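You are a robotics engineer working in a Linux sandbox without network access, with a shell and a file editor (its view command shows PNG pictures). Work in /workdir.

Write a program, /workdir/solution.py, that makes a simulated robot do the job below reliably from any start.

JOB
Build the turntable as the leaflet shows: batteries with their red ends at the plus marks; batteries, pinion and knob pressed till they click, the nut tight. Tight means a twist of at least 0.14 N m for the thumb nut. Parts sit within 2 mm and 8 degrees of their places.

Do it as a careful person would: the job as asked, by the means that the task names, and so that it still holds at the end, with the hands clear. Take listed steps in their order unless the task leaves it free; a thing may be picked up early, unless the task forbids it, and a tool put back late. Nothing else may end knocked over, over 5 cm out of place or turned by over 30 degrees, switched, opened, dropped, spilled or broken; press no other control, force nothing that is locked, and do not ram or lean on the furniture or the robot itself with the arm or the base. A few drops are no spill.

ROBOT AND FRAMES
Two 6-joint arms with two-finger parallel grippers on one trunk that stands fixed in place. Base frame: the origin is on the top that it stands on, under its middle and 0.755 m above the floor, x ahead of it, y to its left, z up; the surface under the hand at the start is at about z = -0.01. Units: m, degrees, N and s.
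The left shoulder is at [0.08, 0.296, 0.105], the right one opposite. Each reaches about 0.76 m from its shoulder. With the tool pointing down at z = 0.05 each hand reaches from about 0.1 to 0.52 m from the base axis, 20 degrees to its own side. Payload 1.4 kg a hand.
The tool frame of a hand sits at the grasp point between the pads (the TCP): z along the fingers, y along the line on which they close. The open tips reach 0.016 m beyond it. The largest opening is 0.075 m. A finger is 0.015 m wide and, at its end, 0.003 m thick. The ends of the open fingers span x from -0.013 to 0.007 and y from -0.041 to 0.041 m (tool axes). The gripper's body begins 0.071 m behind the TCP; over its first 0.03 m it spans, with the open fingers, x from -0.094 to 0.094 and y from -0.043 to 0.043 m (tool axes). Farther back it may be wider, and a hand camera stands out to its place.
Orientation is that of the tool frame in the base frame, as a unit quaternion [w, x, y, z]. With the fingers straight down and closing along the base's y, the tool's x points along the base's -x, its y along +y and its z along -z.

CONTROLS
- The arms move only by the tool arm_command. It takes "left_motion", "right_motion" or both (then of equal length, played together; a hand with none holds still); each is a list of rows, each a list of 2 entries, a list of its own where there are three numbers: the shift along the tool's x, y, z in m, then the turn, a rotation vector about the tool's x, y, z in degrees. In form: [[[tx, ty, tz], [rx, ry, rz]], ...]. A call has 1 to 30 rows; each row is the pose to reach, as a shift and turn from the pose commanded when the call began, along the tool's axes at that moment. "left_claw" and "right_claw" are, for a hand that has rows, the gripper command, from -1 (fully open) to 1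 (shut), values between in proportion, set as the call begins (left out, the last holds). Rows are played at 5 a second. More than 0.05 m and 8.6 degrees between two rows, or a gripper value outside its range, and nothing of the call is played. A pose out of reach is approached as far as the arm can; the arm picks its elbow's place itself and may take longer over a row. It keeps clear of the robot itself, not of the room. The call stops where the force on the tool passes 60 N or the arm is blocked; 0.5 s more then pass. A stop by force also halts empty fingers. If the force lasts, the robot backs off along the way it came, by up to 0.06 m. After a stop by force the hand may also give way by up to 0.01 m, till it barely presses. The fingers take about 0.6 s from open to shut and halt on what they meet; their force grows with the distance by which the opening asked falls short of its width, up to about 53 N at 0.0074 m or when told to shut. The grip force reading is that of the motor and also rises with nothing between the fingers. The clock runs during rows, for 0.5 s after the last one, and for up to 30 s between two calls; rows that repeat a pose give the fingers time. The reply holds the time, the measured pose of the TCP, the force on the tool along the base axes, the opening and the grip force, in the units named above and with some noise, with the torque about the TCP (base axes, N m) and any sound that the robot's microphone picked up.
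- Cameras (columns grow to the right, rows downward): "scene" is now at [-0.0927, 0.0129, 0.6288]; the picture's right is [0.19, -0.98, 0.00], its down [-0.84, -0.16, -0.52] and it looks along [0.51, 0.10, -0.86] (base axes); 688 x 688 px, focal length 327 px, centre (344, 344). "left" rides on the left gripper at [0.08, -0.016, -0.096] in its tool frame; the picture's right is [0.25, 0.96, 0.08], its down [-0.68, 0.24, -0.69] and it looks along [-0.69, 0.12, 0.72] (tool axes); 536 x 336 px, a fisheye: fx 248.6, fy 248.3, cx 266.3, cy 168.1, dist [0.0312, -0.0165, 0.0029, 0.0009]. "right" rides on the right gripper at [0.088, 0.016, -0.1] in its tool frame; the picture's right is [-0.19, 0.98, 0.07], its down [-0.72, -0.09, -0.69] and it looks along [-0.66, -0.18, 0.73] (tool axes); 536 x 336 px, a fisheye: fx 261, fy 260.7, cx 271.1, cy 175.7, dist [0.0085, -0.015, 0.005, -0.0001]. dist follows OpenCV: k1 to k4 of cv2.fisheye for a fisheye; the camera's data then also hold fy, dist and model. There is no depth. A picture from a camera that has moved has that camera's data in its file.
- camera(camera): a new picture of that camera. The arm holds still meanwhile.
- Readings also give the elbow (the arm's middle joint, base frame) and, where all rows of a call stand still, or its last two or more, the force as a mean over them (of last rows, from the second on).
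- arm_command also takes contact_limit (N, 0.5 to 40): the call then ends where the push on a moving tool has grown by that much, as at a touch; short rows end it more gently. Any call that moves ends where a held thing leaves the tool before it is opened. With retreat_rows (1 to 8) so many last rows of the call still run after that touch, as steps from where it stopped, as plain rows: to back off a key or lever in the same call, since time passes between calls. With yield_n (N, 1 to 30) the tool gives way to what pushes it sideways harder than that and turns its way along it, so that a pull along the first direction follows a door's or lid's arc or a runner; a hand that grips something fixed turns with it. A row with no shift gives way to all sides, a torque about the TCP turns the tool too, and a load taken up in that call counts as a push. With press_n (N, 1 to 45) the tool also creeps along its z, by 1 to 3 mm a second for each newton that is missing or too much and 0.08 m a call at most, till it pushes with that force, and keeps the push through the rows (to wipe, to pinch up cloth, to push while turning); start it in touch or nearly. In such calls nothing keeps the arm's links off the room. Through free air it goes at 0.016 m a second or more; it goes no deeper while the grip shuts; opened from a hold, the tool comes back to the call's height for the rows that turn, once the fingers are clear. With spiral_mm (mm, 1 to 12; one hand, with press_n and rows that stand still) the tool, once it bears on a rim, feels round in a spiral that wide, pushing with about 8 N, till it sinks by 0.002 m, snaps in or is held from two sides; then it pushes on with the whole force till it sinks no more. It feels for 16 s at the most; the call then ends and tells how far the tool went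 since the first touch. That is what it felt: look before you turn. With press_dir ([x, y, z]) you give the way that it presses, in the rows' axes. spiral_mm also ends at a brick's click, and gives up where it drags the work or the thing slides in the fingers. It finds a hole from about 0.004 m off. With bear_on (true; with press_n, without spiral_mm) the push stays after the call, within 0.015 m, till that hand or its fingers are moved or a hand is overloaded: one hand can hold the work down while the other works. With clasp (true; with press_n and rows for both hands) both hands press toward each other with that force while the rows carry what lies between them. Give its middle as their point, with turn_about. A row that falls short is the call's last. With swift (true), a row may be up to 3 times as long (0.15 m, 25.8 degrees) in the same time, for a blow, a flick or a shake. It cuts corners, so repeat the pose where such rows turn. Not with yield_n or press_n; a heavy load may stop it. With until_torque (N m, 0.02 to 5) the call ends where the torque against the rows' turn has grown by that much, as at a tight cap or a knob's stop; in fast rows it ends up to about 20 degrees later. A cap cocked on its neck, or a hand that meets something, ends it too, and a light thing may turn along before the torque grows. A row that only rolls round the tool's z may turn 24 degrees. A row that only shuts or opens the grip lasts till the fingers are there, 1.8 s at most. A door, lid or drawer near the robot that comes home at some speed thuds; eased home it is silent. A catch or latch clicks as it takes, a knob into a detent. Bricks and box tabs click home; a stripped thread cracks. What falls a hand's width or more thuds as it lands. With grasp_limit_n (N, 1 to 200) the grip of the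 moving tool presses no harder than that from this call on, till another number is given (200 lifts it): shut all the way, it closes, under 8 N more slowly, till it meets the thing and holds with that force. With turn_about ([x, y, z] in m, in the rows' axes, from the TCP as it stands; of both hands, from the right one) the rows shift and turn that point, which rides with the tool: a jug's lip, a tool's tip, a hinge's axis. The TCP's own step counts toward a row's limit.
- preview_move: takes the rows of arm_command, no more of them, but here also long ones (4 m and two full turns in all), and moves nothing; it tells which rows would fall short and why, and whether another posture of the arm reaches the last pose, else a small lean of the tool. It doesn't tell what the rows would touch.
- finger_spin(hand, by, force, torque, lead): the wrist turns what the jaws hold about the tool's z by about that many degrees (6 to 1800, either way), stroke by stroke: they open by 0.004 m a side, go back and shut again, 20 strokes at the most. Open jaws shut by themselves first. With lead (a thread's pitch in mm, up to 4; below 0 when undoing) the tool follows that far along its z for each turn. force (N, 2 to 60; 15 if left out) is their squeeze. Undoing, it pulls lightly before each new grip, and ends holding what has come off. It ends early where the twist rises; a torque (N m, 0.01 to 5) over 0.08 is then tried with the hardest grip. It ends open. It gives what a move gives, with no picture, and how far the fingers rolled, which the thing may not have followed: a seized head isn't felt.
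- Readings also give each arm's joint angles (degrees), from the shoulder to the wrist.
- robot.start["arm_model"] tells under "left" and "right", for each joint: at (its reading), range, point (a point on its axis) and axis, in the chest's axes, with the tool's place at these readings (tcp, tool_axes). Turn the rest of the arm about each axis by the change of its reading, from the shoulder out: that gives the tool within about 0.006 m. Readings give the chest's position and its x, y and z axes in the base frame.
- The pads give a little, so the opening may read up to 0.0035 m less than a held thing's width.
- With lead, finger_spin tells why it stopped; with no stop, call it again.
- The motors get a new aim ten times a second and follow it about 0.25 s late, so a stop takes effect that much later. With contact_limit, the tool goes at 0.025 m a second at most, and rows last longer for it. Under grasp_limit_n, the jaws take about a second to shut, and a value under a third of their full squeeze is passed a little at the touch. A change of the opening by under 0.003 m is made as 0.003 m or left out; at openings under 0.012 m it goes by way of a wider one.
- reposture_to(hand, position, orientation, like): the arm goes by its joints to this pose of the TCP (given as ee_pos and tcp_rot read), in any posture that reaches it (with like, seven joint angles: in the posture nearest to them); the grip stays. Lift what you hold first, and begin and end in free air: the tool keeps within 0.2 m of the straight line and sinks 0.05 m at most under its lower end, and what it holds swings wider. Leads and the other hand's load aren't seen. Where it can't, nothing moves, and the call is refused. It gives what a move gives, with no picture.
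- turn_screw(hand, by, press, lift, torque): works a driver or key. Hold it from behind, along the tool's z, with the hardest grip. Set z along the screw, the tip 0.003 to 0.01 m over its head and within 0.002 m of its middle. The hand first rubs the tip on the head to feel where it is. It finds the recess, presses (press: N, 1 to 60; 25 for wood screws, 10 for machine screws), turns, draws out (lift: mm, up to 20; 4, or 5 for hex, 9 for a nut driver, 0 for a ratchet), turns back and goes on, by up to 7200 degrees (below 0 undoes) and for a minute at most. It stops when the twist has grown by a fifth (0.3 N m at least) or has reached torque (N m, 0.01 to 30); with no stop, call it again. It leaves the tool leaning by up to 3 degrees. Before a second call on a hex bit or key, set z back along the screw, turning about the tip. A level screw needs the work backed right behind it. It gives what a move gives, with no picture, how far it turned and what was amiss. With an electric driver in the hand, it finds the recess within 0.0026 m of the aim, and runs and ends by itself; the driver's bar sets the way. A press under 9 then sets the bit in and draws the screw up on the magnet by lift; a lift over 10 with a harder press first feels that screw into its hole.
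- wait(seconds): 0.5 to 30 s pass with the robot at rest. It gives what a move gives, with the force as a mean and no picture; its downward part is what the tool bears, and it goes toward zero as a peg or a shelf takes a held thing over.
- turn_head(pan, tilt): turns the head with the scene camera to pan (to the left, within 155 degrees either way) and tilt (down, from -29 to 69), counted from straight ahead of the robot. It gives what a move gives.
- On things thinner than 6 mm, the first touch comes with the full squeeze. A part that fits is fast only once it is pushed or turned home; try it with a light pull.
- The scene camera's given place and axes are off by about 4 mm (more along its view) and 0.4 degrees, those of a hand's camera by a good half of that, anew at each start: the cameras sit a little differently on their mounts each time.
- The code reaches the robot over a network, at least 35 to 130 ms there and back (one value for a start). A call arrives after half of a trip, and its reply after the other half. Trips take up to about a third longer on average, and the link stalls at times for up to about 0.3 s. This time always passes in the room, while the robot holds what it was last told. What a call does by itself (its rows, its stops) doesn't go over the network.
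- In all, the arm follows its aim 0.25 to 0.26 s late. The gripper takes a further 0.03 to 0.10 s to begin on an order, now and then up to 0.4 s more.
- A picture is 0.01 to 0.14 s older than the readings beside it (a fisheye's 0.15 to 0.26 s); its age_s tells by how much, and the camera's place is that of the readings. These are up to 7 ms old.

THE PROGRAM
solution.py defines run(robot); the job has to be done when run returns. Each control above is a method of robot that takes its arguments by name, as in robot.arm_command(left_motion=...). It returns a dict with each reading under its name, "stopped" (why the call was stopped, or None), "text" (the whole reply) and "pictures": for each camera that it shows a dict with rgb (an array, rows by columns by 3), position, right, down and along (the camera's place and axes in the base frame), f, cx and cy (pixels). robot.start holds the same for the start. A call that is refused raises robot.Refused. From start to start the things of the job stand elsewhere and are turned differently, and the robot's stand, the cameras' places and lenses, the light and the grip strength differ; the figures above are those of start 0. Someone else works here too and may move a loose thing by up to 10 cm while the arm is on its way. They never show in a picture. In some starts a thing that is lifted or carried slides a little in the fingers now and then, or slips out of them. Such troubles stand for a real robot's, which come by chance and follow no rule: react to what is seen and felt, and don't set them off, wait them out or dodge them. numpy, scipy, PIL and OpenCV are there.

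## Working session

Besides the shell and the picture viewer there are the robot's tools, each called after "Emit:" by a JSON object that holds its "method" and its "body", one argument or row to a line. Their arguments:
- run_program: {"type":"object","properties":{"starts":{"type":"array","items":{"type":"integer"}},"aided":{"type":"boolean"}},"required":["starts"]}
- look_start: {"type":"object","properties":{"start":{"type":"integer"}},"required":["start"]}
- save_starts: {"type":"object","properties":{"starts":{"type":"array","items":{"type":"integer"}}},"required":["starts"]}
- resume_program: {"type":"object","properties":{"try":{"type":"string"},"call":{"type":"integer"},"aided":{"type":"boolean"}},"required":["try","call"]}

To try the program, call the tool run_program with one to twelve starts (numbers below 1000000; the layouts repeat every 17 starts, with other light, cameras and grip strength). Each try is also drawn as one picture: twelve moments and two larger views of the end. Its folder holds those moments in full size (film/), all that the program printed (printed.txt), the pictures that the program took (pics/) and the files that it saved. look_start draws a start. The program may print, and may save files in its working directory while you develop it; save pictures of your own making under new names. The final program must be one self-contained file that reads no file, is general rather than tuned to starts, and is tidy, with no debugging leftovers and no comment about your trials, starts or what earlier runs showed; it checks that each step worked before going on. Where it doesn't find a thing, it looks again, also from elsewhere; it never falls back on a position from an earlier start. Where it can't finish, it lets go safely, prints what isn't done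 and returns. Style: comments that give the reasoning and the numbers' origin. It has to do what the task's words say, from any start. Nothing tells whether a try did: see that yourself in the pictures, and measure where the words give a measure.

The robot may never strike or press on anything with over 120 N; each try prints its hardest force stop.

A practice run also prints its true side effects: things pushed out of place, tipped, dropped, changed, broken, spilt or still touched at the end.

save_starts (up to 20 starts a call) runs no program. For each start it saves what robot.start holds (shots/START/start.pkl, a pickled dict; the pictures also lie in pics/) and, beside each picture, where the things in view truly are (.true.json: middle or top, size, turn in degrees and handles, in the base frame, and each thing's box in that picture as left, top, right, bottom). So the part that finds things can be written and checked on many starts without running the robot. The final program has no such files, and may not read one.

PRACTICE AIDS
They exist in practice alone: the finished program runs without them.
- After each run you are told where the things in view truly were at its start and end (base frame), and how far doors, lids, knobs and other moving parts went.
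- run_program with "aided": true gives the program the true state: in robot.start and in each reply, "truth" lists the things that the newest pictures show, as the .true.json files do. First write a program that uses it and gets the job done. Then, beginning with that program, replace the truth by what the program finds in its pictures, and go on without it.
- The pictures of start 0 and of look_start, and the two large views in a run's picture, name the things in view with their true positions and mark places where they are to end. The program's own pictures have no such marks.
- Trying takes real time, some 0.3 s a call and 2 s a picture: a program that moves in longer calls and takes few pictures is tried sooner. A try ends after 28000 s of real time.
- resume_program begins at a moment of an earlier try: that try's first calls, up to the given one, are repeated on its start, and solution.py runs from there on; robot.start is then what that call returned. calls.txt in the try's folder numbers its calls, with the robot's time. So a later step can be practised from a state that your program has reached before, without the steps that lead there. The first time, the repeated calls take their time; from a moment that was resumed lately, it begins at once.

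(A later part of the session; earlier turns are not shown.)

```bash
cd /workdir && cat src/80_plan* src/75_survey*
```

```text
# ----------------------------------------------------------------------------
# Planning how a part gets to its seat: in one go, or by way of free spots on the
# table, where it is stood up, turned round or left for the other arm.
# ----------------------------------------------------------------------------

PINCH = 11 * MM  # along the tool's z, the middle of the patch with which the fingertips hold
TIPS = np.array([(x, y, 16) for x in (-5, 7) for y in (-1, 1)])  # mm, but y is only a side
SPINS = np.array([turn(z=spin) for spin in range(0, 360, 6)])
HEADROOM = 10  # mm by which a hand must be able to rise straight from the table
SPARE, SPARE_IF_CRAMPED, SPARE_AT_SEAT = 14, 10, 5  # mm by which the fingers open wider than a part


def grips(kind, fine):
    """(lean, height): the hand leans about the line on which the fingers close, and they hold the
    part this high (mm) on its axis. Near the table a hand leans by little more than 45 degrees,
    so leans near 45 serve to stand a part up. The fine ones are for parts in cramped places."""
    upright, halfway = (0, 12, 18, 24, 30, 36) if fine else (0, 12, 24, 36), (43, 47, 52)
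    lying = np.arange(60, 136, 7.5 if fine else 15) if kind.rolls else ()
    found = [(lean, kind.top / 2) for lean in lying]
    if kind is BATTERY:
        found += [(lean, kind.top / 2) for lean in halfway]
        found += itertools.product((*halfway, *lying) if fine else (), (8, kind.top - 8))
    else:
        for lean in upright + halfway:
            corner = 5 * np.cos(np.radians(lean)) + 7 * np.sin(np.radians(lean))
            found.append((lean, min(kind.top - 2, kind.top - kind.depth + corner)))
    return sorted({(side * lean, height) for lean, height in found for side in (-1, 1)})


def opening_for(kind, pose, tool):
    """The least opening that lets the fingers, 22 mm broad near their tips, pass a part that may lie askew."""
    skew = np.arcsin(min(0.8, abs(pose[:3, 2] @ tool[:3, 1])))
    return kind.width / np.cos(skew) + min(22, kind.top) * np.tan(skew)


def spins_of(pose, square=False):
    """Turns about a part's axis that leave it as it was."""
    return SPINS[::len(SPINS) // 4] if square else turn(z=heading(pose[2, :3])) @ SPINS


def ground_rises(room, tools, width):
    """How much higher (mm) tool poses have to be for the fingertips to clear the ground at this opening."""
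    tips = (TIPS * [1, width / 2 + 2.5, 1] * MM) @ tools[..., :3, :3].swapaxes(-1, -2) + tools[..., None, :3, 3]
    return ((room.ground(tips) - tips[..., 2]) / MM + 0.5).max(-1, initial=0)


def rated(room, kind, tools):
    """(cost, tool pose) for those of some poses in which a hand can hold such a part near the ground."""
    # Where the fingertips would meet the ground, they have to hold the part less deeply.
    rises, rolls = ground_rises(room, tools, kind.width), tools[:, 2, 1]
    tools[:, 2, 3] += rises * MM
    losses = rises / np.sqrt(1.001 - rolls ** 2)
    tilts = np.degrees(np.arccos(-tools[:, 2, 2].clip(-1, 1)))
    costs = (tilts / 20) ** 2 + (losses / 1.5) ** 2 + (rolls / 0.3) ** 2
    usable = (tilts < 57) & (losses < 4)
    return list(zip(costs[usable], tools[usable]))


def grasps(room, kind, pose, grip, skews):
    """(cost, tool pose) for the ways to hold a part at this pose with this grip. The fingers
    may come askew to the part's axis by some angles, as they turn it when they close."""
    lean, height = grip
    pinched = pose @ shift(z=height * MM) @ spins_of(pose, kind is RED_GEAR)
    # The fingers slant out toward their back, and have to fit between the clips of a battery's bay.
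    hold = DOWN @ turn(y=lean) @ shift(2 * MM * (kind is BATTERY), 0, -PINCH)
    return [(cost + (skew / 15) ** 2, tool) for skew in skews
            for cost, tool in rated(room, kind, pinched @ turn(x=skew) @ hold)]


def best_grasp(space, kind, options, opening, leeway, headroom, ask=True):
    """The cost and the pose of the best of these grasps that has room, and from which the hand can
    rise straight by the headroom (mm). opening is a function of the pose. The robot may be asked, too."""
    def cost(tool):
        if space.links.slack(shift(z=headroom * MM) @ tool) < 0:
            return np.inf
        cramp = space.cost(tool, kind.width - 2, opening(tool), daring=0.012)
        if cramp > leeway * CRAMPED:
            return np.inf
        failures = sum(length(difference(tool, other)) < 15 for other in space.room.failed)
        return (cramp + failures + (space.links.joints(tool)[5] / 150) ** 2
                + ground_rises(space.room, tool, opening(tool)) / 2)

    return cheapest(options, cost, lambda tool: ask and space.refusal(tool, opening(tool)))


def free_spots(room, arms, part):
    """Roomy places for a part: some that both arms reach well, and some near where it is."""
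    kind, spots = part.kind, TABLE[::8, ::8].reshape(-1, 3)
    spots = spots[(spots[:, 0] > 0.13) & room.is_open(spots) & (room.wall_gaps(spots) > 0.13)]
    spots = spots + np.outer(room.ground(spots), UP)
    gaps = KDTree(room.points(without=part)[:, :2]).query(spots[:, :2])[0] - kind.reach
    uneven = (room.ground(spots[:, None] + (kind.reach + 0.012) * circle(16)) != spots[:, 2:]).mean(1)
    # The platter is too big to keep off the board's edge, but also to tilt much on it.
    flaws = 8 * short(gaps, 0.06) + np.where(gaps < 0.012, np.inf, uneven * (4 if kind is PLATTER else 1000))
    reaches = np.array([length((spots - arm.links.base)[:, :2]) for arm in arms])
    chosen = []
    for costs in (flaws + (reaches.max(0) / 0.3) ** 4,
                  flaws + ((reaches.min(0) - 0.28) / 0.08) ** 2 + 4 * length(spots - part.middle)):
        for _ in range(4):
            if costs.min() < 30:
                chosen.append(spots[costs.argmin()])
                costs[length(spots - chosen[-1]) < 0.05] = np.inf
    return chosen


def stopovers(room, arms, part):
    """Poses in which a part may be put down on its way."""
    kind, turns = part.kind, []
    if kind is not BATTERY:
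        turns += [turn(z=spin) for spin in ((0, 45) if kind is RED_GEAR else (0,))]
    if kind is BATTERY or part.pose[2, 2] < 0.7:
        turns += [turn(z=yaw) @ turn(y=90) for yaw in range(0, 360, 45)]
    poses = []
    for pose, spot in itertools.product(turns, free_spots(room, arms, part)):
        lowest = apply(pose, kind.skin)[:, 2].min()
        poses.append(placed(pose, spot - np.r_[apply(pose, kind.middle)[:2], lowest]))
    return poses


class Leg:
    """One carry: the arm takes the part with this tool pose and opening, and brings it to the stop or its seat."""

    def __init__(self, part, arm, tool, opening, stop):
        self.part, self.arm, self.tool, self.opening, self.stop = part, arm, tool, opening, stop


def plan(room, arms, part, seat, leeway, limit):
    """The cost and the first leg of the best way for a part into its seat. The first arm builds."""
    kind, fine = part.kind, leeway > 1
    places = [part.pose, room.housing.pose @ seat.pose, *stopovers(room, arms, part)]
    spaces = {arm: Space(arm, without=part) for arm in arms}
    holds = set(itertools.product(range(len(arms)), grips(kind, fine)))
    # A long part that lies is turned most easily.
    skew = 20 if kind.height > 3 * kind.radius and abs(part.pose[2, 2]) < 0.7 else 10
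    skews = skew * np.arange(-2, 3) if fine else (0,)

    @functools.cache
    def options(place, grip):
        found = sorted(grasps(room, kind, places[place], grip, (0,) if place else skews), key=lambda entry: entry[0])
        # Awkward grasps are only worth a thought where there is no choice of the place.
        return [entry for entry in found if entry[0] < found[0][0] + (2 if place > 1 else 12 * leeway)]

    def least(place, grip):
        return min((cost for cost, _ in options(place, grip)), default=np.inf)

    def opening(place, tool):
        spare = SPARE_AT_SEAT if place == 1 else SPARE_IF_CRAMPED if fine and place == 0 else SPARE
        return opening_for(kind, places[place], tool) + spare

    @functools.cache
    def best(place, hold, ask):
        return best_grasp(spaces[arms[hold[0]]], kind, options(place, hold[1]), functools.partial(opening, place),
                          leeway, seat.headroom + 6 if place == 1 else HEADROOM, ask)

    # The nodes are places, by their numbers, and holds; each step joins one with the other.
    def steps_from(node):
        for other in range(1, len(places)) if node in holds else holds:
            (arm, grip), place = (node, other) if node in holds else (other, node)
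            if place != 1 and length(places[place][:3, 3] - arms[arm].links.base) < (0.5 if place else 0.68):
                yield 2 + 0.3 * arm + least(place, grip), other
            elif place == 1 and arm == 0 and (kind is not BATTERY or grip[1] == kind.top / 2):
                # A leaning hand matters most at the seat, where it has to be exact.
                yield 6 * least(place, grip), other

    def more_cost(a, b):
        hold, place = (a, b) if a in holds else (b, a)
        return best(place, hold, place == 0 and hold in asked)[0] - least(place, hold[1])

    # Asking the robot takes time, so it is only asked about the first grasp of the way that leads.
    asked = set()
    cost, path = shortest_path(steps_from, more_cost, limit)
    while path and path[1] not in asked:
        asked.add(path[1])
        cost, path = shortest_path(steps_from, more_cost, limit)
    log('plan', kind.name, part.middle * 1e3, leeway, round(cost, 1), [(n[0], *np.round(n[1]).tolist()) if n in holds else (places[n][:3, 3] * 1e3).round().tolist() for n in path])
    if not path:
        return np.inf, None
    _, tool = best(0, path[1], True)
    log('first grasp', round(_, 1), 'z', tool[:3, 2], 'y', tool[:3, 1], round(opening(0, tool)))
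    return cost, Leg(part, arms[path[1][0]], tool, opening(0, tool), None if path[2] == 1 else places[path[2]])


def next_leg(room, arms, seat):
    """The first leg for the part that is easiest to bring to a seat."""
    # Easy ways, even with a stop, cost under 14. Else a closer look at all grips is worth its time.
    for leeway, limit in ((1, 15), (1.3, np.inf), (3, np.inf)):
        best = limit, None
        for part in sorted(room.loose(seat.kind), key=lambda part: length(part.middle - room.housing.middle)):
            best = min(best, plan(room, arms, part, seat, leeway, best[0] - 1), key=lambda entry: entry[0])
        if best[1]:
            return best[1]
    # A part that no hand gets at has most likely been seen wrongly.
    raise Missing(room.loose(seat.kind)[0], "is out of both hands' reach")


# ----------------------------------------------------------------------------
# Getting to know the table.
# ----------------------------------------------------------------------------

def look_round(arms, offset):
    """Pictures from the lookouts, as (arm, data). The right arm only turns its hand toward its wall."""
    lookouts = {"left": [(swivel, 0) for swivel in (-70, -50, -25, 0, 25, 50, 75, 100)],
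                "right": [(70, 0), (50, 0), (25, 0), (10, -90), (10, -45), (0, 0)]}
    shots = []
    for arm in arms:
        for swivel, yaw in lookouts[arm.side]:
            view = arm.lookout(swivel, yaw + offset)
            arm.follow(arm.links.sweep(arm.pose, view) + [view])
            arm.look()
            shots.append((arm, arm.data))
    return shots


def developed(shots, only=None):
    return [arm.develop(data, OPEN) for arm, data in shots if only in (arm, None)]


def get_bearings(room, arms):
    """Finds the board, the housing and the platter, and calibrates the arms on them. Returns the pictures."""
    for arm in arms:
        arm.follow(arm.links.sweep(arm.pose, arm.lookout(arm.links.joints(arm.pose)[0])), width=OPEN)
        calibrate_mount(arm)
    shots = []
    for offset in (0, 20, -20):
        shots += look_round(arms, offset)
        find_board(room, developed(shots))
        for arm in arms:
            balance_colours(arm, developed(shots, arm))
        room.housing = find_big(room, HOUSING, developed(shots))
        platter = find_big(room, PLATTER, developed(shots))
        if room.housing and platter:
            break
    else:
        raise Trouble("the housing or the platter isn't to be seen")
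    room.parts += [room.housing, platter]
    calibrate_links(room, arms, platter)
    room.board.pose[2, 3] = room.housing.pose[2, 3]
    find_board(room, developed(shots))
    return developed(shots)


def photograph(arms, point, height, side=UP):
    """A list with a picture of a point, taken from about this side; empty if no arm gets there."""
    for arm in sorted(arms, key=lambda arm: length(arm.links.base - point)):
        options, space = [], Space(arm)
        for yaw, pitch, roll, angle in itertools.product(
                range(-120, 121, 20), (-20, 0, 20, 35), (-25, 0, 25), (22, 32)):
            view = viewpoint(arm, point, height, yaw, pitch, roll, angle)
            off_side = angle_between((view @ arm.mount)[:3, 3] - point, side)
            options.append((length(np.array([off_side / 25, pitch / 25, roll / 25, yaw / 150])) ** 2, view))
        _, view = cheapest(options, lambda view: 2 * space.cost(view, OPEN, enough=0.025), limit=2 * CRAMPED)
        if view is not None:
            with contextlib.suppress(Trouble):
                arm.travel(view, OPEN)
                return [arm.look()]
    log('no view', point)
    return []


def survey(room, arms, stagger=0.0):
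    """Pictures all over the open table, in a winding order. Each covers about 0.15 m each way."""
    spots = np.array([(x, y + stagger, 0) for row, y in enumerate(np.linspace(-0.5, 0.5, 8))
                      for x in np.linspace(-0.27, 0.1, 4)[::(-1) ** row] - stagger / 2])
    spots = [spot for spot in apply(room.board.pose, spots)
             if room.is_open(spot) and all(length((spot - arm.links.base)[:2]) > 0.09 for arm in arms)]
    return [picture for spot in spots for picture in photograph(arms, spot, 0.125)]


def close_ups(arms, point, sides):
    return [picture for side in sides for picture in photograph(arms, point, 0.075, side)]


def hollowness(kind, pose, picture):
    """How much darker than its rim the middle of a part's underside is."""
    middle, rim = (np.median(picture.colours_at(apply(pose, radius * circle(12))))
                   for radius in (1.5 * MM, 0.75 * kind.radius))
    return np.log((rim + 0.05) / (middle + 0.05))


def tell_ends(room, arms, part):
    """A lying knob or post has about the same outline either way round. But the knob has a dark hole
    in its underside and the post a bright ball on its top, so each end is looked at."""
    axis, marks = part.pose[:3, 2], []
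    for side, spin in ((axis, 180), (-axis, 0)):
        flip = about(UP * part.kind.top * MM / 2, turn(x=spin))
        for picture in close_ups(arms, part.middle, [UP + 1.2 * side]):
            pose = sight(room, part, picture, part.spread(4, 2, 4, 6), slide=10).pose
            marks.append((hollowness(part.kind, pose @ flip, picture), part.pose @ flip))
    log('ends', [mark for mark, _ in marks])
    _, part.pose = max(marks, key=lambda entry: entry[0], default=(0, part.pose))


def find(room, arms, kind, pictures):
    """Adds one more part of a kind to the room. A doubtful guess gets close pictures, and after
    every two of those the table is photographed anew. The list of pictures grows."""
    # The more pictures have failed to show anything better, the less of a mark a guess needs.
    for attempt, needed in enumerate((SURE, 0.54, 0.5, 0.47, 0.44, 0.42, 0.4, 0.37, 0.34)):
        mark, part = search(room, kind, pictures)
        log('FIND', kind.name, attempt, round(mark, 2), part and part.middle * 1e3, part and part.pose[:3, 2])
        if mark > needed:
            lay_to_rest(room, part)
            if kind in (KNOB, POST) and part.pose[2, 2] < 0.7:
                tell_ends(room, arms, part)
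            room.parts.append(part)
            return
        if part and attempt % 3 < 2:
            pictures += close_ups(arms, part.middle, UP + apply(turn(z=70 * attempt), [(0, 0.8, 0), (0, -0.8, 0)]))
        else:
            pictures += survey(room, arms, 0.07 * np.cos(attempt))
    raise Trouble(f"a {kind.name} isn't to be seen")


def find_again(room, arms, part):
    """Looks for a part that has been moved or has fallen, beginning round its last place."""
    room.parts = [other for other in room.parts if other is not part]
    room.missed.append(part.middle)
    middle = np.r_[part.middle[:2], room.level]
    pictures = [picture for spot in (middle, *(middle + 0.08 * circle(8)[::2]))
                for picture in photograph(arms, spot, 0.125)]
    if part is room.housing or part.kind is PLATTER:
        found = find_big(room, part.kind, pictures) or find_big(room, part.kind, survey(room, arms))
        if not found:
            raise Trouble(f"the {part.kind.name} isn't to be seen")
        room.parts.append(part)
        room.place(part, found.pose)
    else:
        find(room, arms, part.kind, pictures)


def find_plus_sides(room, pictures):
    """For each bay, the side in y that is redder: there are the plus mark and a red end plate."""
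    sides = []
    for x in BAYS:
        redness = 0
        patch = np.array(list(itertools.product(range(x - 5, x + 6, 2), range(26, 46, 2), [FLOOR]))) * MM
        ends = [apply(room.housing.pose, patch * [1, side, 1]) for side in (1, -1)]
        for picture in pictures:
            if picture.sees(np.vstack(ends)).all():
                change = (picture.colours_at(ends[0]) - picture.colours_at(ends[1])).mean(0)
                redness += change @ [2, -1, -1] / length(picture.eye - ends[0][0]) ** 4
        log('redness', redness)
        sides.append(1 if redness > 0 else -1)
    return sides
```

```bash
cd /workdir && cat src/50_room* src/55_space* src/40_linkage*
```

```text
# ----------------------------------------------------------------------------
# What is known of the room.
# ----------------------------------------------------------------------------

class Trouble(Exception):
    """A step didn't work."""


class Missing(Trouble):
    """A part has to be looked for again."""

    def __init__(self, part, what="isn't where it was"):
        super().__init__(f"the {part.kind.name} {what}")
        self.part = part


class Part:
    """A part that has been seen."""

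    def __init__(self, kind, pose):
        self.kind, self.pose = kind, pose
        self.seat = None  # its pose in the housing's frame, once it is built in

    @property
    def middle(self):
        return apply(self.pose, self.kind.middle)

    def spread(self, xy, z, tilt, spin):
        return spread(xy, z, tilt, spin, self.pose, self.kind.middle)


class Room:
    def __init__(self):
        self.board = Part(BOARD, np.eye(4))
        self.housing = None
        self.parts = [self.board, Part(FEET, np.eye(4))]  # the housing will be one of them, too
        self.missed = []  # places where a part was thought to be, and wasn't
        self.failed = []  # tool poses with which a part was to be picked up, and wasn't

    @property
    def level(self):
        return self.board.pose[2, 3]

    def on_board(self, points):
        """Points' x and y in the board's frame, in mm."""
        return np.moveaxis(apply(inverse(self.board.pose), points), -1, 0)[:2] / MM

    def ground(self, points):
        """The height of the board or the bare table below these points."""
        return self.level - BOARD_THICKNESS * MM * ~board_covers(*self.on_board(points))

    def is_flat_under(self, part):
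        return np.ptp(self.ground(part.middle + part.kind.reach * circle(12))) == 0

    def wall_gaps(self, points):
        x, y = self.on_board(points)
        return np.minimum(BACK_WALL - x, SIDE_WALLS - abs(y)) * MM

    def is_open(self, points):
        """Whether a part can lie there: on the table, within the walls, and not under the leaflet."""
        x, y = self.on_board(points)
        return (x > TABLE_EDGE) & (self.wall_gaps(points) > 0) & ((x < LEAFLET_FOOT[0]) | (y < LEAFLET_FOOT[1]))

    def place(self, part, pose):
        part.pose = pose
        for other in self.parts:
            if other.seat is not None:
                other.pose = self.housing.pose @ other.seat

    def loose(self, kind):
        return [part for part in self.parts if part.kind is kind and part.seat is None]

    def beside(self, part):
        """Solids and poses of the other parts, which may hide this one or stand behind it."""
        return [(other.kind.solids, other.pose) for other in self.parts if other is not part
                and length(part.middle - other.middle) < part.kind.reach + other.kind.reach + 0.05]

    def points(self, without=None):
        """Points on everything that stands on the table."""
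        return np.vstack([apply(self.board.pose, LEAFLET),
                          *(apply(part.pose, part.kind.skin) for part in self.parts if part is not without)])


# ----------------------------------------------------------------------------
# How much space an arm has, and free ways for it.
# ----------------------------------------------------------------------------

CRAMPED = 8  # from about this cost on, an arm is likely to touch something
ARM_RADIUS, ELBOW_RADIUS = 0.036, 0.06
MAST = np.vstack([np.linspace(0 * UP, 0.15 * UP, 6), np.linspace(0.15 * UP, (-0.12, 0, 0.6), 12)])
# The fifth joint's motor stands far out from the wrist, on the side away from the shoulder.
WRIST_MOTOR = Block([(x, 32 * y, 32 * z - 74) for x in (0, 104) for y, z, _ in circle(12)], BLACK)
# The gaps, as in Space.gaps, that a moving arm should keep: it trails and sags by up to a centimetre.
ROOMY = np.array([2, 0.02, 0.025, 0.018])


@functools.cache
def hand_shell(width):
    """The hand's blocks at this opening, each with the gap (m) that it should keep."""
    rail, *fingers = finger_solids(width)
    camera = Block([(x, y, z) for y in (-42, 42) for x, z in
                    ((97, -83), (113, -100), (85, -130), (-10, -130), (-10, -105))], BLACK)
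    wrist = Block([(30 * x - 44, 30 * y, z) for x, y, _ in circle(10) for z in (-200, -100)], BLACK)
    # The farther from the fingertips, the less exactly the hand is steered.
    return [*zip(fingers, np.array([0, 1, 3] * 2) * MM), (rail, 4 * MM), (camera, 4 * MM), (wrist, 12 * MM)]


def short(value, enough):
    """0 while the value is enough; 1 when it is down to nothing."""
    return np.maximum(0.0, 1 - value / np.asarray(enough)) ** 2


def cheapest(options, *more_costs, limit=np.inf):
    """The total cost and the best of some (cost, option). The further costs are slow functions
    of an option, so each is only reckoned for an option that still leads."""
    queue = sorted((cost, order, 0, option) for order, (cost, option) in enumerate(options))
    while queue and queue[0][0] < limit:
        cost, order, stage, option = heapq.heappop(queue)
        if stage == len(more_costs):
            return cost, option
        heapq.heappush(queue, (cost + more_costs[stage](option), order, stage + 1, option))
    return np.inf, None


def shortest_path(legs, more_cost, limit=np.inf):
    """The cost and the nodes of the best path from node 0 to node 1. legs(node) gives (cost, next
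    node); more_cost(node, next node) is slow, and only reckoned for a leg that is about to be used."""
    order, done = itertools.count(), set()
    queue = [(0, next(order), True, [0])]
    while queue and queue[0][0] < limit:
        cost, _, checked, path = heapq.heappop(queue)
        if path[-1] in done:
            continue
        if not checked:
            heapq.heappush(queue, (cost + more_cost(*path[-2:]), next(order), True, path))
        elif path[-1] == 1:
            return cost, path
        else:
            done.add(path[-1])
            for more, node in legs(path[-1]):
                heapq.heappush(queue, (cost + more, next(order), False, [*path, node]))
    return np.inf, []


class Space:
    """Rates poses of one hand, with things standing as they do now and the other arm at rest."""

    def __init__(self, arm, without=None):
        self.arm, self.links, self.room = arm, arm.links, arm.room
        points = self.room.points(without or arm.held)
        self.tall, self.tree = points[points[:, 2] > 0.06], KDTree(points)
        self.columns = np.ascontiguousarray(np.c_[points, np.ones(len(points))].T, np.float32)
        self.trunk = np.vstack([MAST, *arm.other.links.bones(arm.other.rest)])

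    def hand_gap(self, tool, *widths):
        """The hand's least gap to things and the table at these openings, beyond what its blocks should keep."""
        shell = [entry for width in widths for entry in hand_shell(round(width))]
        gaps = [apply(tool, block.corners)[:, 2].min() - self.room.level - keep for block, keep in shell if keep]
        # Only what lies within 0.04 m of the hand's bounding box is of interest.
        x, y, z = local = np.float32(inverse(tool)[:3]) @ self.columns
        local = local[:, (abs(x) < 0.15) & (abs(y) < 0.1) & (z < 0.055)].T
        return min(gaps + [block.least_distance(local, 0.04 + keep) - keep for block, keep in shell])

    def load_gap(self, kind, pose):
        """The least gap between a carried part and things, walls or the table."""
        skin = apply(pose, kind.skin[::1 + len(kind.skin) // 600])
        return min(self.tree.query(skin, distance_upper_bound=0.04)[0].min(), self.room.wall_gaps(skin).min(),
                   skin[:, 2].min() - self.room.level)

    def arm_gaps(self, tool, width):
        """The gaps to the robot's own trunk, and from the arm's high parts to the room."""
        _, elbow, wrist, _ = self.links.frames(self.links.joints(tool))
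        blocks = [(WRIST_MOTOR, wrist), *((block, tool) for block, _ in hand_shell(round(width)))]
        outermost = np.vstack([elbow[:3, 3] + ELBOW_RADIUS * circle(16),
                               *(apply(pose, block.corners) for block, pose in blocks)])
        # The other arm rests only about where it should, so it is given a wider berth.
        column, upper_arm, forearm, _ = self.links.bones(tool)
        trunk = [(np.r_[column, upper_arm], ARM_RADIUS), (self.trunk, ARM_RADIUS + 0.025)]
        return (min(length(forearm[:, None] - self.trunk).min() - ARM_RADIUS - ELBOW_RADIUS - 0.025,
                    *(block.distance(apply(inverse(pose), bones)).min() - radius
                      for block, pose in blocks for bones, radius in trunk)),
                min(WRIST_MOTOR.least_distance(apply(inverse(wrist), self.tall), 0.1),
                    self.room.wall_gaps(outermost).min()))

    def gaps(self, tool, width):
        """Degrees left to a joint limit, the two gaps of the arm and that of the hand."""
        return np.array([self.links.slack(tool), *self.arm_gaps(tool, width), self.hand_gap(tool, width)])

    def cost(self, tool, *widths, enough=0.005, daring=0.0):
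        """0 for a roomy pose, and more the more the gaps fall short. daring (m) is added to the trunk's gap."""
        slack = self.links.slack(tool)
        if slack < 0:
            return np.inf
        to_trunk, to_room = self.arm_gaps(tool, max(widths))
        cost = short(slack, 6) + CRAMPED * short([to_trunk + daring, to_room], 0.01 + enough) @ (1, 2)
        if cost < 4 * CRAMPED:
            cost += short(self.hand_gap(tool, *widths), (enough, 0.012)) @ (4, 0.5)
        return cost

    def refusal(self, tool, width):
        """The cost of a pose that the robot's own guard against meeting itself bars, or nearly. That
        guard works with other shapes, and steps in anywhere from 45 mm of this model's gap down."""
        spare = self.arm.spare(tool, width) if self.arm_gaps(tool, width)[0] < 0.045 else np.inf
        return 8 * short(spare, 16) if spare >= 0 else np.inf


def waypoints(links, ends):
    """Poses by which a hand may get round things: above and beside its two ends, and half way
    out from the shoulder, where there is room to turn the wrist."""
    poses = []
    for end in ends:
        inward = unit((links.base - end[:3, 3]) * [1, 1, 0])
        poses += [links.raised(shift(*inward * reach) @ end, rise)
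                  for reach in (0, 0.06, -0.06) for rise in (25, 50, 80, 120)]
        for other, (reach, height) in itertools.product(ends, ((0.2, 0.15), (0.26, 0.15), (0.26, 0.09))):
            poses.append(links.upright(links.joints(end)[0], reach, height, links.joints(other)[5]))
    return poses


def free_way(arm, target, width, share):
    """The rows of the shortest way to the target that keeps this share of the roomy gaps, if there is one."""
    space, links, ends = Space(arm), arm.links, [arm.pose, target]

    def gaps(pose):
        found = space.gaps(pose, width)
        if arm.held:
            found[3] = min(found[3], space.load_gap(arm.held.kind, pose @ arm.grip))
        return found / ROOMY

    at_ends = [gaps(end) for end in ends]
    if links.slack(target) < -1:
        return []

    def is_free(pose):
        # Near a cramped end it is enough that the gaps grow, to the full over 100 mm.
        needed = [there + share * length(difference(end, pose)) / 100 - 0.15 for end, there in zip(ends, at_ends)]
        return (gaps(pose) >= np.minimum(share, np.minimum(*needed))).all()

    nodes = ends + waypoints(links, ends)
    # The arm's big joints move the hand much farther than those of the wrist.
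    joints = np.array([links.joints(node) for node in nodes]) * [1, 1, 1, 0.5, 0.5, 0.3]
    to_go = length(joints - joints[1])

    def detours(a):
        return zip(length(joints - joints[a]) + to_go - to_go[a] + 3, range(len(nodes)))

    def blocked(a, b):
        return 0 if all(map(is_free, links.sweep(nodes[a], nodes[b], pace=0.4)[::-1])) else np.inf

    _, path = shortest_path(detours, blocked)
    # The repeated row keeps the arm from cutting the corner.
    return [row for a, b in zip(path, path[1:]) for row in (*links.sweep(nodes[a], nodes[b]), nodes[b])]

# ----------------------------------------------------------------------------
# The arm's links, and the errors between its readings and where it truly is.
# ----------------------------------------------------------------------------

DOWN = turn(y=180)  # fingers straight down, closing along the base's y

# Link sizes as robot.start["arm_model"] gives them. The TCP lies 44 mm off the last axis.
UPPER_ARM = np.array([0, 0, 0.264])
FOREARM = np.array([0.245, 0, 0.060])
WRIST = np.array([0, 0, -0.074])
HAND = np.array([0.044, 0, 0.1662])
SHOULDER = np.array([0.02, 0, 0])
STIFFNESS = np.array([80, 80, 80, 10, 10, 10])  # N m per radian, measured by pressing on the table


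class Linkage:
    """Kinematics of one arm. Joint angles are counted alike for both arms: the first,
    fifth and sixth from straight ahead, the others as the robot reads them."""

    # What may be wrong: six joint zeros (degrees), the sag of four joints (degrees per N m), the
    # hand's seat (mm, degrees) and the foot's place (mm). Means and spreads are measured by camera.
    USUAL = np.r_[0, -0.9, 0, 0, 0, 0, 0.08, 0.05, 0.55, 0.1, 0, 0, -1.5, np.zeros(6)]
    SPREAD = np.r_[0.6, 0.7, 0.7, 2.2, 1.6, 2.5, 0.05, 0.07, 0.2, 0.5, 0.6, 0.6, 1.2, 0.25, 0.25, 0.25, 12, 6, 4]

    def __init__(self, side):
        self.base = np.array([0.06, 0.3 if side == "left" else -0.3, 0.105])
        self.errors = self.USUAL.copy()

    def frames(self, q):
        """Poses of the shoulder, the elbow, the wrist and the tool."""
        shoulder = shift(*self.base) @ turn(z=q[0]) @ shift(*SHOULDER)
        elbow = shoulder @ turn(y=q[1]) @ shift(*UPPER_ARM)
        wrist = elbow @ turn(y=q[2] - 90) @ shift(*FOREARM) @ turn(y=q[3] - 90)
        tool = wrist @ shift(*WRIST) @ turn(x=q[4]) @ turn(z=q[5]) @ DOWN @ shift(*HAND)
        return shoulder, elbow, wrist, tool

    def joints(self, tool):
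        """The joint angles for a tool pose; out of reach, the elbow comes out straight."""
        centre = apply(tool, -HAND) - self.base
        swivel = heading(centre)
        back = turn(z=-swivel)
        m = (back @ tool @ DOWN)[:3, :3]
        pitch, roll, spin = np.degrees([np.arctan2(m[0, 2], m[2, 2]), -np.arcsin(np.clip(m[1, 2], -1, 1)),
                                        np.arctan2(m[1, 0], m[1, 1])])
        wrist = apply(back, centre) - apply(turn(y=pitch), WRIST) - SHOULDER
        a, b = length(UPPER_ARM), length(FOREARM)
        bend = np.arccos(np.clip((wrist @ wrist - a * a - b * b) / (2 * a * b), -1, 1))
        lift = np.degrees(np.arctan2(wrist[0], wrist[2]) - np.arctan2(b * np.sin(bend), a + b * np.cos(bend)))
        elbow = np.degrees(bend + np.arctan2(FOREARM[2], FOREARM[0]))
        return np.array([swivel, lift, elbow, pitch - lift - elbow + 180, roll, spin])

    def yaw(self, tool):
        """The heading of an upright hand, counted on beyond half a turn."""
        return self.joints(tool)[[0, 5]].sum()

    def bones(self, tool):
        """Points along the arm's column, its upper arm, its forearm and its hand."""
        corners = [self.base * [1, 1, 0], *(frame[:3, 3] for frame in self.frames(self.joints(tool)))]
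        return [np.linspace(a, b, 9) for a, b in zip(corners, corners[1:])]

    def upright(self, swivel, reach, height, yaw=0.0):
        """A pose with the fingers straight down, in polar coordinates round the arm's column."""
        return shift(*self.base[:2], height) @ turn(z=swivel) @ shift(reach) @ turn(z=yaw) @ DOWN

    def sweep(self, start, end, pace=1.0):
        """Poses along a straight line in joint space; at full pace 35 mm or 8 degrees apart."""
        first, last = self.joints(start), self.joints(end)
        quarters = [self.frames(q)[3] for q in np.linspace(first, last, 5)]
        moves = np.array([difference(a, b) for a, b in zip(quarters, quarters[1:])])
        count = int(4 / pace * max(length(moves[:, :3]).max() / 35, length(moves[:, 3:]).max() / 8)) + 1
        return [self.frames(q)[3] for q in np.linspace(first, last, count + 1)[1:]]

    def slips(self, q, errors):
        """By how much the true joint angles exceed the readings q."""
        shoulder, elbow, wrist, tool = self.frames(q)
        flat = inverse(shoulder)
        elbow_x, wrist_x = (flat @ elbow)[0, 3], (flat @ wrist)[0, 3]
        hand = apply(flat @ tool, [-0.04, 0, -0.11])
        # Torques of rough weights: 12 N at the elbow, 10 N each at the wrist and the hand.
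        torques = np.array([12 * elbow_x + 10 * (wrist_x + hand[0]), 10 * (wrist_x + hand[0] - 2 * elbow_x),
                            10 * (hand[0] - wrist_x), -10 * hand[1]])
        return errors[:6] + np.r_[0, errors[6:10] * torques, 0]

    def true_pose(self, reading, errors=None):
        errors = self.errors if errors is None else errors
        q = self.joints(reading)
        return shift(*errors[16:] * MM) @ nudged(self.frames(q + self.slips(q, errors))[3], errors[10:16])

    def oddity(self, errors):
        """How unusual such errors are, in standard deviations. Straight ahead of the
        shoulder, the readings are set to give the fingertips' place within about 2 mm."""
        home = placed(DOWN, self.base + [0.24, 0, -0.055])
        return np.r_[(errors - self.USUAL) / self.SPREAD, difference(home, self.true_pose(home, errors))[:3] / 2]

    def reading(self, true_pose):
        """The reading at which the tool truly has this pose."""
        q = self.joints(shift(*-self.errors[16:] * MM) @ true_pose @ inverse(nudged(np.eye(4), self.errors[10:16])))
        return self.frames(q - self.slips(q - self.slips(q, self.errors), self.errors))[3]

    def slack(self, true_pose):
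        """Degrees left to the nearest joint limit; the elbow is also kept from straightening."""
        q = self.joints(shift(*-self.errors[16:] * MM) @ true_pose) - self.errors[:6]
        return min(*(q - (-145, -60, 28, -86.5, -86, -116)), *((145, 115, 165, 86.5, 86, 116) - q))

    def raised(self, tool, height):
        """The pose this much (mm) higher. Far out, the hand has to lean outward to get there.
        Close to its column it has to move outward, as soon as the fingers are clear of a part."""
        outward = (tool[:3, 3] - self.base) * [1, 1, 0]
        escape = np.clip(0.115 - length(outward), 0, 0.7 * max(0, height - 15) * MM)
        pose, axis = shift(*escape * unit(outward) + height * MM * UP) @ tool, unit(np.cross(outward, UP))
        leaning = [about(pose[:3, 3], turn(*axis * lean)) @ pose for lean in range(0, 31)]
        return next((each for each in leaning if self.slack(each) > min(2, self.slack(tool) - 1)), pose)

    def pushing(self, aim, tool, point, force):
        """The command, instead of this aim, at which a blocked tool pushes its point with this force."""
        q = self.joints(tool)
        levers = [apply(self.frames(q + 0.01 * axis)[3], point) - apply(tool, point) for axis in np.eye(6)]
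        return self.frames(self.joints(aim) + np.degrees(np.array(levers) / np.radians(0.01) @ force / STIFFNESS))[3]
```

```bash
cd /workdir && cat src/25_models* src/65_search*
```

```text
# ----------------------------------------------------------------------------
# The kit and the hand. Sizes (mm) and colours are measured from close-up pictures.
# ----------------------------------------------------------------------------

WHITE, STEEL, BLACK = (0.8, 0.8, 0.8), (0.5, 0.5, 0.5), (0.15, 0.15, 0.16)
RED, YELLOW, BLUE = (0.74, 0.22, 0.2), (0.8, 0.62, 0.15), (0.22, 0.38, 0.72)
WOOD, BOARD_BLUE = (0.6, 0.45, 0.28), (0.47, 0.53, 0.62)
GREEN, BRASS, DARK_BRASS = (0.24, 0.5, 0.33), (0.62, 0.45, 0.12), (0.38, 0.26, 0.06)

# The housing's frame lies on its underside, below the spindle; the knob is at -x, -y.
FLOOR = 7
BAYS = (-26, -52, -78)
SOCKETS = ((66, 62), (66, -62), (-66, -62), (-66, 62))
MOTOR_AT, BLUE_AT, YELLOW_AT, KNOB_AT = (32.42, 50.63), (45.92, 27.25), (36, 0), (-84, -89)


def housing_solids(plus_sides=()):
    """The empty housing. plus_sides tells for each bay on which side in y its plus mark is."""
    solids = [box((-95, 95), (-100, 100), (0, FLOOR), WHITE, outlined=False),
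              Tube(14.9, FLOOR, 15.5, BLACK, MOTOR_AT, bore=12.45),
              Tube(4.7, FLOOR, 29.3, BLUE, BLUE_AT), Tube(2, 29.3, 44, STEEL, BLUE_AT, outlined=False),
              Tube(4.7, FLOOR, 36, YELLOW, YELLOW_AT), Tube(2, 36, 51, STEEL, YELLOW_AT, outlined=False),
              Tube(6.65, FLOOR, 45.4, RED), Tube(3, 45.4, 86, STEEL, outlined=False),
              Tube(11.1, FLOOR, 42.7, WHITE, KNOB_AT), Tube(3, 42.7, 52, STEEL, KNOB_AT, outlined=False)]
    solids += [Tube(11, FLOOR, 22.2, WHITE, at, bore=8.65) for at in SOCKETS]
    for side in (-1, 1):
        solids += [box((97.1 * side, 100 * side), (-95, 95), (4, 40.5), WHITE),
                   box((-90, 90), (102.1 * side, 105 * side), (4, 40.5), WHITE)]
    for x, plus in itertools.zip_longest(BAYS, plus_sides):
        solids.append(box((x - 5, x + 5), (-26, 26), (FLOOR, 9.9), BLACK))
        for side in (-1, 1):
            solids.append(box((x - 8.6, x + 8.6), (26.1 * side, 29.3 * side), (FLOOR, 22.1),
                              RED if side == plus else BLACK))
            solids += [box((x + 7.9 * jaw, x + 10.5 * jaw), (14.3 * side, 19.8 * side), (FLOOR, 17.8), BLACK)
                       for jaw in (-1, 1)]
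    return solids


def platter_solids(z=0.0):
    return [Tube(97.6, z, z + 4.8, BLACK), Tube(16.1, z + 4.8, z + 22, BLACK, lid=STEEL)]


OPEN = 75  # the fingers' widest opening


def finger_solids(width):
    """The fingers at this opening (mm) and their rail, in the tool frame."""
    solids = [box((-94, 7), (-48, 48), (-100, -60), BLACK, outlined=False)]
    for side in (-1, 1):
        tip, middle, root, back = (
            [(x, side * (width / 2 + y), z) for x in (x_min, 7.3) for y in (inner, outer)]
            for z, x_min, inner, outer in ((14.5, -5.1, -0.2, 2.5), (-12.1, -28.2, 0.6, 7.25),
                                           (-48, -60.5, 3, 22.1), (-60, -94, 0, 25)))
        solids += [Block(tip + middle, BLACK), Block(middle + root, BLACK),
                   Block(root + back, BLACK, outlined=False)]
    return solids


class Kind:
    """A kind of part. Its frame lies in its underside, with z along its axis.

    It is gripped where it is this wide, with the fingertips at most `depth` below its top.
    """

    def __init__(self, name, solids, width=0, top=0, depth=0):
        self.name, self.solids = name, solids
        self.width, self.top, self.depth = width, top, depth
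        self.skin = np.vstack([solid.skin(4 * MM) for solid in solids])
        self.radius, self.height = length(self.skin[:, :2]).max(), self.skin[:, 2].max()
        self.middle = UP * self.height / 2
        self.reach = length(self.skin - self.middle).max()
        self.rolls = self.height > 1.2 * self.radius  # it can lie on its side


HOUSING = Kind("housing", housing_solids())
BATTERY = Kind("battery", [Tube(6.9, 0, 34.2, GREEN), Tube(6.9, 34.2, 48.8, RED)], 14, 50, 25)
MOTOR = Kind("motor", [Tube(12, 0, 20.7, (0.45, 0.35, 0.25), lid=(0.7, 0.7, 0.75)), Tube(3.9, 20.7, 22.3, BRASS),
                       Tube(1, 22.3, 32, STEEL, outlined=False)], 24, 20.7, 8)
PINION = Kind("pinion", [Tube(7.1, 0, 11.8, DARK_BRASS, bore=1.5, lid=BRASS)], 13, 12, 9)
BLUE_GEAR = Kind("blue gear", [Tube(20.4, 0, 4, BLUE), Tube(8, 4, 14, BLUE, bore=2)], 16, 14, 8)
YELLOW_GEAR = Kind("yellow gear", [Tube(21.8, 0, 4, YELLOW), Tube(8, 4, 14, YELLOW, bore=2)], 16, 14, 8)
RED_GEAR = Kind("red gear", [Tube(28.9, 0, 3.5, RED), Tube(11, 3.5, 8, RED), box((-7, 7), (-7, 7), (8, 17.5), RED),
                             Tube(3, 17.5, 17.55, (0.15, 0.03, 0.03))], 14, 17.5, 6.5)
POST = Kind("ball post", [Tube(7.85, 0, 39.7, BLACK), Tube(4.25, 39.7, 44, STEEL)], 16, 39.7, 16)
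PLATTER = Kind("platter", platter_solids(), 32, 22, 14)
KNOB = Kind("speed knob", [Tube(10.1, 1, 15, BLACK)], 20, 16, 11)
NUT = Kind("thumb nut", [Tube(14.1, 0.8, 14.2, DARK_BRASS, lid=BRASS)], 28, 15, 10)


class Seat:
    """Where a part belongs in the housing (mm). Its foot, a point of its own frame, has to find the
    seat at the height `entry`, and may have to pass over the spindle's tip at `approach` before that."""

    def __init__(self, kind, at, height, entry, clicks=False, approach=0, posture=np.eye(4), foot=(0, 0, 0)):
        self.kind, self.clicks, self.foot = kind, clicks, np.array(foot) * MM
        self.place, self.entry, self.approach = np.r_[at, height], entry, max(entry, approach)
        self.headroom = self.approach + 21 - height  # for the strokes with which the seat is sought
        self.pose = shift(*self.place * MM) @ posture @ shift(*-self.foot)


def leaflet_steps(plus_sides):
    """The seats in the leaflet's order. A battery's z points to its red end."""
    return [*(Seat(BATTERY, (x, 0), 16.9, 29, clicks=True, posture=turn(x=-90 * plus), foot=(0, 0, 25))
              for x, plus in zip(BAYS, plus_sides)),
            Seat(MOTOR, MOTOR_AT, 6, 15.5), Seat(PINION, MOTOR_AT, 29, 38, clicks=True),
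            Seat(BLUE_GEAR, BLUE_AT, 29.3, 44.6), Seat(YELLOW_GEAR, YELLOW_AT, 36, 51.5),
            Seat(RED_GEAR, (0, 0), 45.4, 86), *(Seat(POST, at, 6.2, 22.2) for at in SOCKETS),
            Seat(PLATTER, (0, 0), 52.3, 63, approach=86), Seat(KNOB, KNOB_AT, 42, 54, clicks=True),
            Seat(NUT, (0, 0), 75.5, 86)]


# The kit lies on a blue board with a notch, low wooden holders and the leaflet's stand. The
# board's frame lies in the middle of its top. The room's walls begin just beyond its edges.
BOARD = Kind("board", [*(Tube(15, 0, 9, WOOD, (-136.3, y), bore=9) for y in (203, 270, 337, 404)),
                       *(box((x - 2.5, x + 2.5), (-316.5, -292.5), (0, 5), WOOD)
                         for x in (113.4, 94.4, 52.4, 33.4, -9.6, -28.6))])
BOARD_THICKNESS, TABLE_EDGE, BACK_WALL, SIDE_WALLS = 9, -380, 183, 603
LEAFLET_FOOT = (-19, 153)
LEAFLET = np.array([(LEAFLET_FOOT[0] + 0.57 * z, LEAFLET_FOOT[1] + y, z)
                    for y in range(0, 431, 10) for z in range(0, 271, 10)]) * MM
# The robot's feet, in the base frame.
FEET = Kind("feet", [Tube(55, -10, 40, BLACK),
                     *(box((17, 104), (190 * side, 405 * side), (-10, 0), BLACK) for side in (-1, 1)),
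                     *(box((24, 96), (198 * side, 398 * side), (0, 20), BLACK) for side in (-1, 1)),
                     *(Tube(35, 20, 60, BLACK, (60, 299 * side)) for side in (-1, 1))])


def board_covers(x, y):
    return (x > -175) & (abs(y) < 579) & ~((x < 74) & (-264 < y) & (y < -73))


# ----------------------------------------------------------------------------
# Finding things: colours, seen from above, suggest places; fitted outlines decide.
# ----------------------------------------------------------------------------

SURE = 0.62  # parts get marks from about 0.5 up, shadows and other things up to 0.6
CELL = 2.5 * MM
TABLE = np.mgrid[-0.1:0.7:CELL, -0.65:0.85:CELL, 0:1].transpose(1, 2, 3, 0)[:, :, 0]


def from_above(pictures, images, heights):
    """The mean of some images, one for each picture, over the table's cells.

    Near views count most, and nan stands for pixels that tell nothing.
    """
    points = TABLE + np.multiply.outer(heights, UP)
    total, weights = np.zeros(TABLE.shape[:2]), np.full(TABLE.shape[:2], 0.02)
    for picture, image in zip(pictures, images):
        # Farther off than twice the camera's height, the view is too flat to be of use.
        cell, reach = (picture.eye - TABLE[0, 0])[:2] / CELL, 2 * abs(picture.eye[2]) / CELL
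        near = tuple(slice(max(0, int(middle - reach)), int(middle + reach) + 1) for middle in cell)
        values = picture.sample(picture.pixels(points[near]), np.float32(np.where(picture.clear > 0.5, image, np.nan)))
        weight = ~np.isnan(values) * (0.2 / length(points[near] - picture.eye)) ** 4
        total[near] += weight * np.nan_to_num(values)
        weights[near] += weight
    return np.float32(total / weights)


def around(reach):
    """x and y (mm) of a square of cells round the origin."""
    count = int(reach / CELL)
    return np.mgrid[-count:count + 1, -count:count + 1] * CELL / MM


def find_board(room, pictures):
    """Places the board where its near edge and its notch best divide blue from wood."""
    blueness = [np.tanh(4 * (picture.smooth @ [-1, 0, 1]) / (picture.smooth @ [1, 0, 1] + 0.1) + 0.4)
                for picture in pictures]
    seen = from_above(pictures, blueness, room.level)
    x, y = around(0.62)
    shape = np.float32(board_covers(x, y))
    border = (shape - cv2.GaussianBlur(shape, (0, 0), 15 * MM / CELL)) * (x < 120) * (abs(y) < 540)

    def match(yaw):
        turned = cv2.warpAffine(border, cv2.getRotationMatrix2D((len(x) // 2,) * 2, yaw, 1), x.shape)
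        _, score, _, cell = cv2.minMaxLoc(cv2.filter2D(seen, -1, turned, borderType=cv2.BORDER_CONSTANT))
        return score, yaw, cell[::-1]

    _, yaw, _ = max(map(match, np.arange(-30.0, 31, 3)))
    _, yaw, cell = max(map(match, np.arange(yaw - 2, yaw + 2.1, 0.25)))
    room.board.pose = placed(turn(z=yaw), TABLE[cell] + room.level * UP)


def balance_colours(arm, pictures):
    """Sets a camera's gains so that the board comes out in its own blue."""
    room = arm.room
    points = TABLE[board_covers(*room.on_board(TABLE)) & room.is_open(TABLE)][::7] + room.level * UP
    colours = np.vstack([picture.colours_at(points)[picture.sees(points)] for picture in pictures])
    blueness = colours[:, 2] - colours[:, 0]
    arm.gains = arm.gains * BOARD_BLUE / np.median(colours[blueness > np.percentile(blueness, 30)], axis=0)


def patches(room, seen, radius, count):
    """The places where a round patch of this radius stands out most in a view from above."""
    distance = np.hypot(*around(radius + 0.015)) * MM
    inside, outside = distance < radius, (distance > radius) & (distance < radius + 0.015)
    score = cv2.filter2D(seen * room.is_open(TABLE), -1, inside / inside.sum() - outside / outside.sum())
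    places = []
    for _ in range(count):
        place = TABLE[np.unravel_index(score.argmax(), score.shape)]
        places.append(place + room.ground(place) * UP)
        score[length(TABLE - place) < radius + 0.012] = -1
    return places


def blotted(cells, shape):
    """A mask of this shape that covers a cloud of cells and the small gaps between them."""
    cells, mask = cells.round().astype(int), np.zeros(shape, np.uint8)
    mask[tuple(cells[((cells >= 0) & (cells < shape)).all(1)].T)] = 1
    return cv2.morphologyEx(mask, cv2.MORPH_CLOSE, None)


def sight(room, part, picture, doubt, slide=0, nudge=np.zeros(6)):
    """Fits a part near its last pose, after a nudge and after sliding its outline by up to so many px."""
    solids, others = part.kind.solids, [picture.hand, *room.beside(part)]
    start, reaches = nudged(part.pose, nudge), (6, 4, 2.5)
    if slide:
        start = slid(picture, solids, start, others, slide)
        # If the outline fits best over there, the part may well be there.
        doubt = doubt + np.outer(*[difference(part.pose, start)] * 2)
    if slide > 20:
        reaches = (10, *reaches)
    return Fit(picture, solids, part.pose, doubt, others, reaches, start)


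def find_big(room, kind, pictures):
    """The housing or the platter, in pictures whose poses may still be some degrees off."""
    grey = kind.solids[0].shades.mean()
    images = [likeness(picture.smooth, grey, hue_spread=0.12, shade_spread=1.5) for picture in pictures]
    places = patches(room, from_above(pictures, images, room.level + FLOOR * MM), kind.radius, 3)
    # The fit takes in a turn of 8 degrees; turns nearly square to the board are tried first.
    # The round platter is turned about a point beside its middle, so as to try other distances.
    aside = shift(0.03 * (kind is PLATTER))
    for skew, place in itertools.product((0, 15, -15, 30, -30, 45), places):
        rim = place + 0.1 * circle(24)
        views = sorted(pictures, key=lambda view: -view.sees(rim).mean() / length(view.eye - place))[:3]
        guesses = [Part(kind, placed(room.board.pose, place) @ turn(z=skew + 90 * k) @ aside) for k in range(4)]
        fits = [sight(room, guess, view, spread(30, 30, 6, 10), slide=40) for guess in guesses for view in views]
        best = max(fits, key=lambda fit: fit.support * (fit.count > 80))
        log('big', kind.name, skew, np.array([fit.support for fit in fits]))
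        if best.support > 0.7 and best.count > 80:
            return Part(kind, placed(turn(z=heading(best.pose[:3, 0])), np.r_[best.pose[:2, 3], place[2]]))
    return None


def resemblance(room, part, pose, picture):
    """How well the picture's colours agree with those of the part at this pose, from 0 to 1."""
    kind = part.kind
    core = apply(pose, kind.middle + 0.7 * (kind.skin[::1 + len(kind.skin) // 80] - kind.middle))
    rays = unit(core - picture.eye)
    depth, colours = cast_rays([(kind.solids, pose)], picture.eye, rays)
    shown = picture.sees(core) & (depth < cast_rays(room.beside(part), picture.eye, rays)[0])
    alike = likeness(picture.colours_at(core)[shown], colours[shown], 0.5, 2.0 if kind.solids[0].mirrors else 1.0)
    return alike.sum() / max(shown.sum(), len(core) / 2)


def mark_of(room, part, fit, picture):
    """How much a fit looks like the part, by its edges and its colours, from 0 to 1."""
    return (fit.support + fit.weakest) / 2 * resemblance(room, part, fit.pose, picture) ** 0.4


def postures(room, kind, body, place):
    """The ways in which a part may rest with this body of it over a place."""
    turns = [turn(z=spin) for spin in ((0, 30, 60) if kind is RED_GEAR else (0,))]
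    if kind.rolls:
        turns += [turn(z=yaw) @ turn(y=90) for yaw in range(0, 360, 24)]
    grounds = room.ground(place + kind.reach * circle(12))
    rests = list(itertools.product(turns, set(grounds)))
    if len(rests) > len(turns):
        # It may also lean on the board's edge.
        downhill = unit((grounds.mean() - grounds) @ circle(12))
        rests += [(swing(UP, UP + downhill * np.ptp(grounds) / kind.reach) @ pose, grounds.min()) for pose in turns]
    poses = []
    for pose, ground in rests:
        x, y, _ = place - apply(pose, UP * (body.bottom + body.top) / 2)
        poses.append(placed(pose, (x, y, ground - apply(pose, kind.skin)[:, 2].min())))
    return poses


def lay_to_rest(room, part):
    """Takes a tilt and a height out of a part's pose that are more likely the fit's error than true."""
    axis, flat = part.pose[:3, 2], room.is_flat_under(part)
    nearest = UP * np.sign(axis[2]) if abs(axis[2]) > 0.7 else unit(axis * [1, 1, 0])
    if np.radians(angle_between(axis, nearest)) * part.kind.reach < (5 if flat else 2.5) * MM:
        part.pose = about(part.middle, swing(axis, nearest)) @ part.pose
    sunk = room.ground(part.middle) - apply(part.pose, part.kind.skin)[:, 2].min()
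    part.pose = shift(z=flat * max(0, sunk - 1 * MM)) @ part.pose


def near_views(pictures, place):
    """Up to three pictures that show a place from about as near as any does."""
    views = sorted((view for view in pictures if view.sees(place + 0.015 * circle(8)).all()),
                   key=lambda view: length(view.eye - place))
    return [view for view in views[:3] if length(view.eye - place) < 1.5 * length(views[0].eye - place)]


def rate(room, part, views):
    """Fits a guess to some pictures, and gives it a mark from 0 to 1."""
    if not views:
        return 0
    # The guess may be off by much of the part's length, but hardly in height.
    part.pose = sight(room, part, views[0], part.spread(20, 1.5, 6, 10), slide=18).pose
    doubt, marks, counts = part.spread(5, 2, 8, 10), [0], [1]
    for view in views:
        fit = sight(room, part, view, doubt, slide=6)
        marks.append(mark_of(room, part, fit, view))
        counts.append(fit.count)
        if max(marks) < 0.25:
            break
        if view is views[0] or fit.support > 0.5:
            part.pose, doubt = fit.pose, fit.doubt + part.spread(1.5, 0.7, 0.3, 0.3)
    return np.average(marks, weights=counts)


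def plausibility(room, part):
    """Under 1 for a guess that cuts into something known, that lies although such parts
    mostly stand, or that is where a hand has gone in vain."""
    kind, points = part.kind, apply(inverse(part.pose), room.points())
    inside = (length(points[:, :2]) < kind.radius - 3 * MM) & (abs(points[:, 2] - kind.height / 2) < kind.height / 2)
    lying = {BATTERY: 1, POST: 0.95, KNOB: 0.95}.get(kind, 0.8)
    misses = sum(length(place - part.middle) < 0.02 for place in room.missed)
    return (0.75 if inside.sum() > 5 else 1) * (lying if part.pose[2, 2] < 0.7 else 1) * 0.9 ** min(misses, 3)


def search(room, kind, pictures):
    """The mark and the best guess for a part of this kind that isn't known yet."""
    known, best = room.points(without=room.board), (0, None)
    hidden = [cv2.resize(blotted(view.pixels(known)[:, ::-1] / 4 - 0.4, view.size[::-1] // 4), view.size)
              for view in pictures]

    def suggest(body, cue):
        images = (np.where(mask, np.nan, cue(view, body)) for view, mask in zip(pictures, hidden))
        # At this height there is the body, whether it stands or lies.
        seen = from_above(pictures, images, room.ground(TABLE) + min(body.top, 2 * kind.radius) - 2 * MM)
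        seen *= 1 - blotted((known - TABLE[0, 0])[:, :2] / CELL, seen.shape)
        return [(body, place) for place in patches(room, seen, body.radius, 8)]

    def colour(view, body):
        return likeness(view.smooth, body.shades[1], 0.5, 0.9) * view.standing_out

    def shape(view, body):
        return view.roundness(0.8 * view.focal[0] * body.radius / (view.eye[2] - room.level))

    def seeds():
        by_colour = [*itertools.chain(*zip(*(suggest(body, colour) for body in kind.solids[:2])))]
        yield from by_colour[:4]
        # Bright metal takes on the colours of what is round it.
        yield from suggest(kind.solids[0], shape)
        yield from by_colour[4:]

    for body, place in seeds():
        views = near_views(pictures, place)
        for pose in postures(room, kind, body, place):
            part = Part(kind, pose)
            mark = rate(room, part, views)
            if mark > best[0]:
                best = max(best, (mark * plausibility(room, part), part), key=lambda entry: entry[0])
        log('search', kind.name, place * 1e3, best[0])
        if best[0] > SURE:
            break
    return best
```

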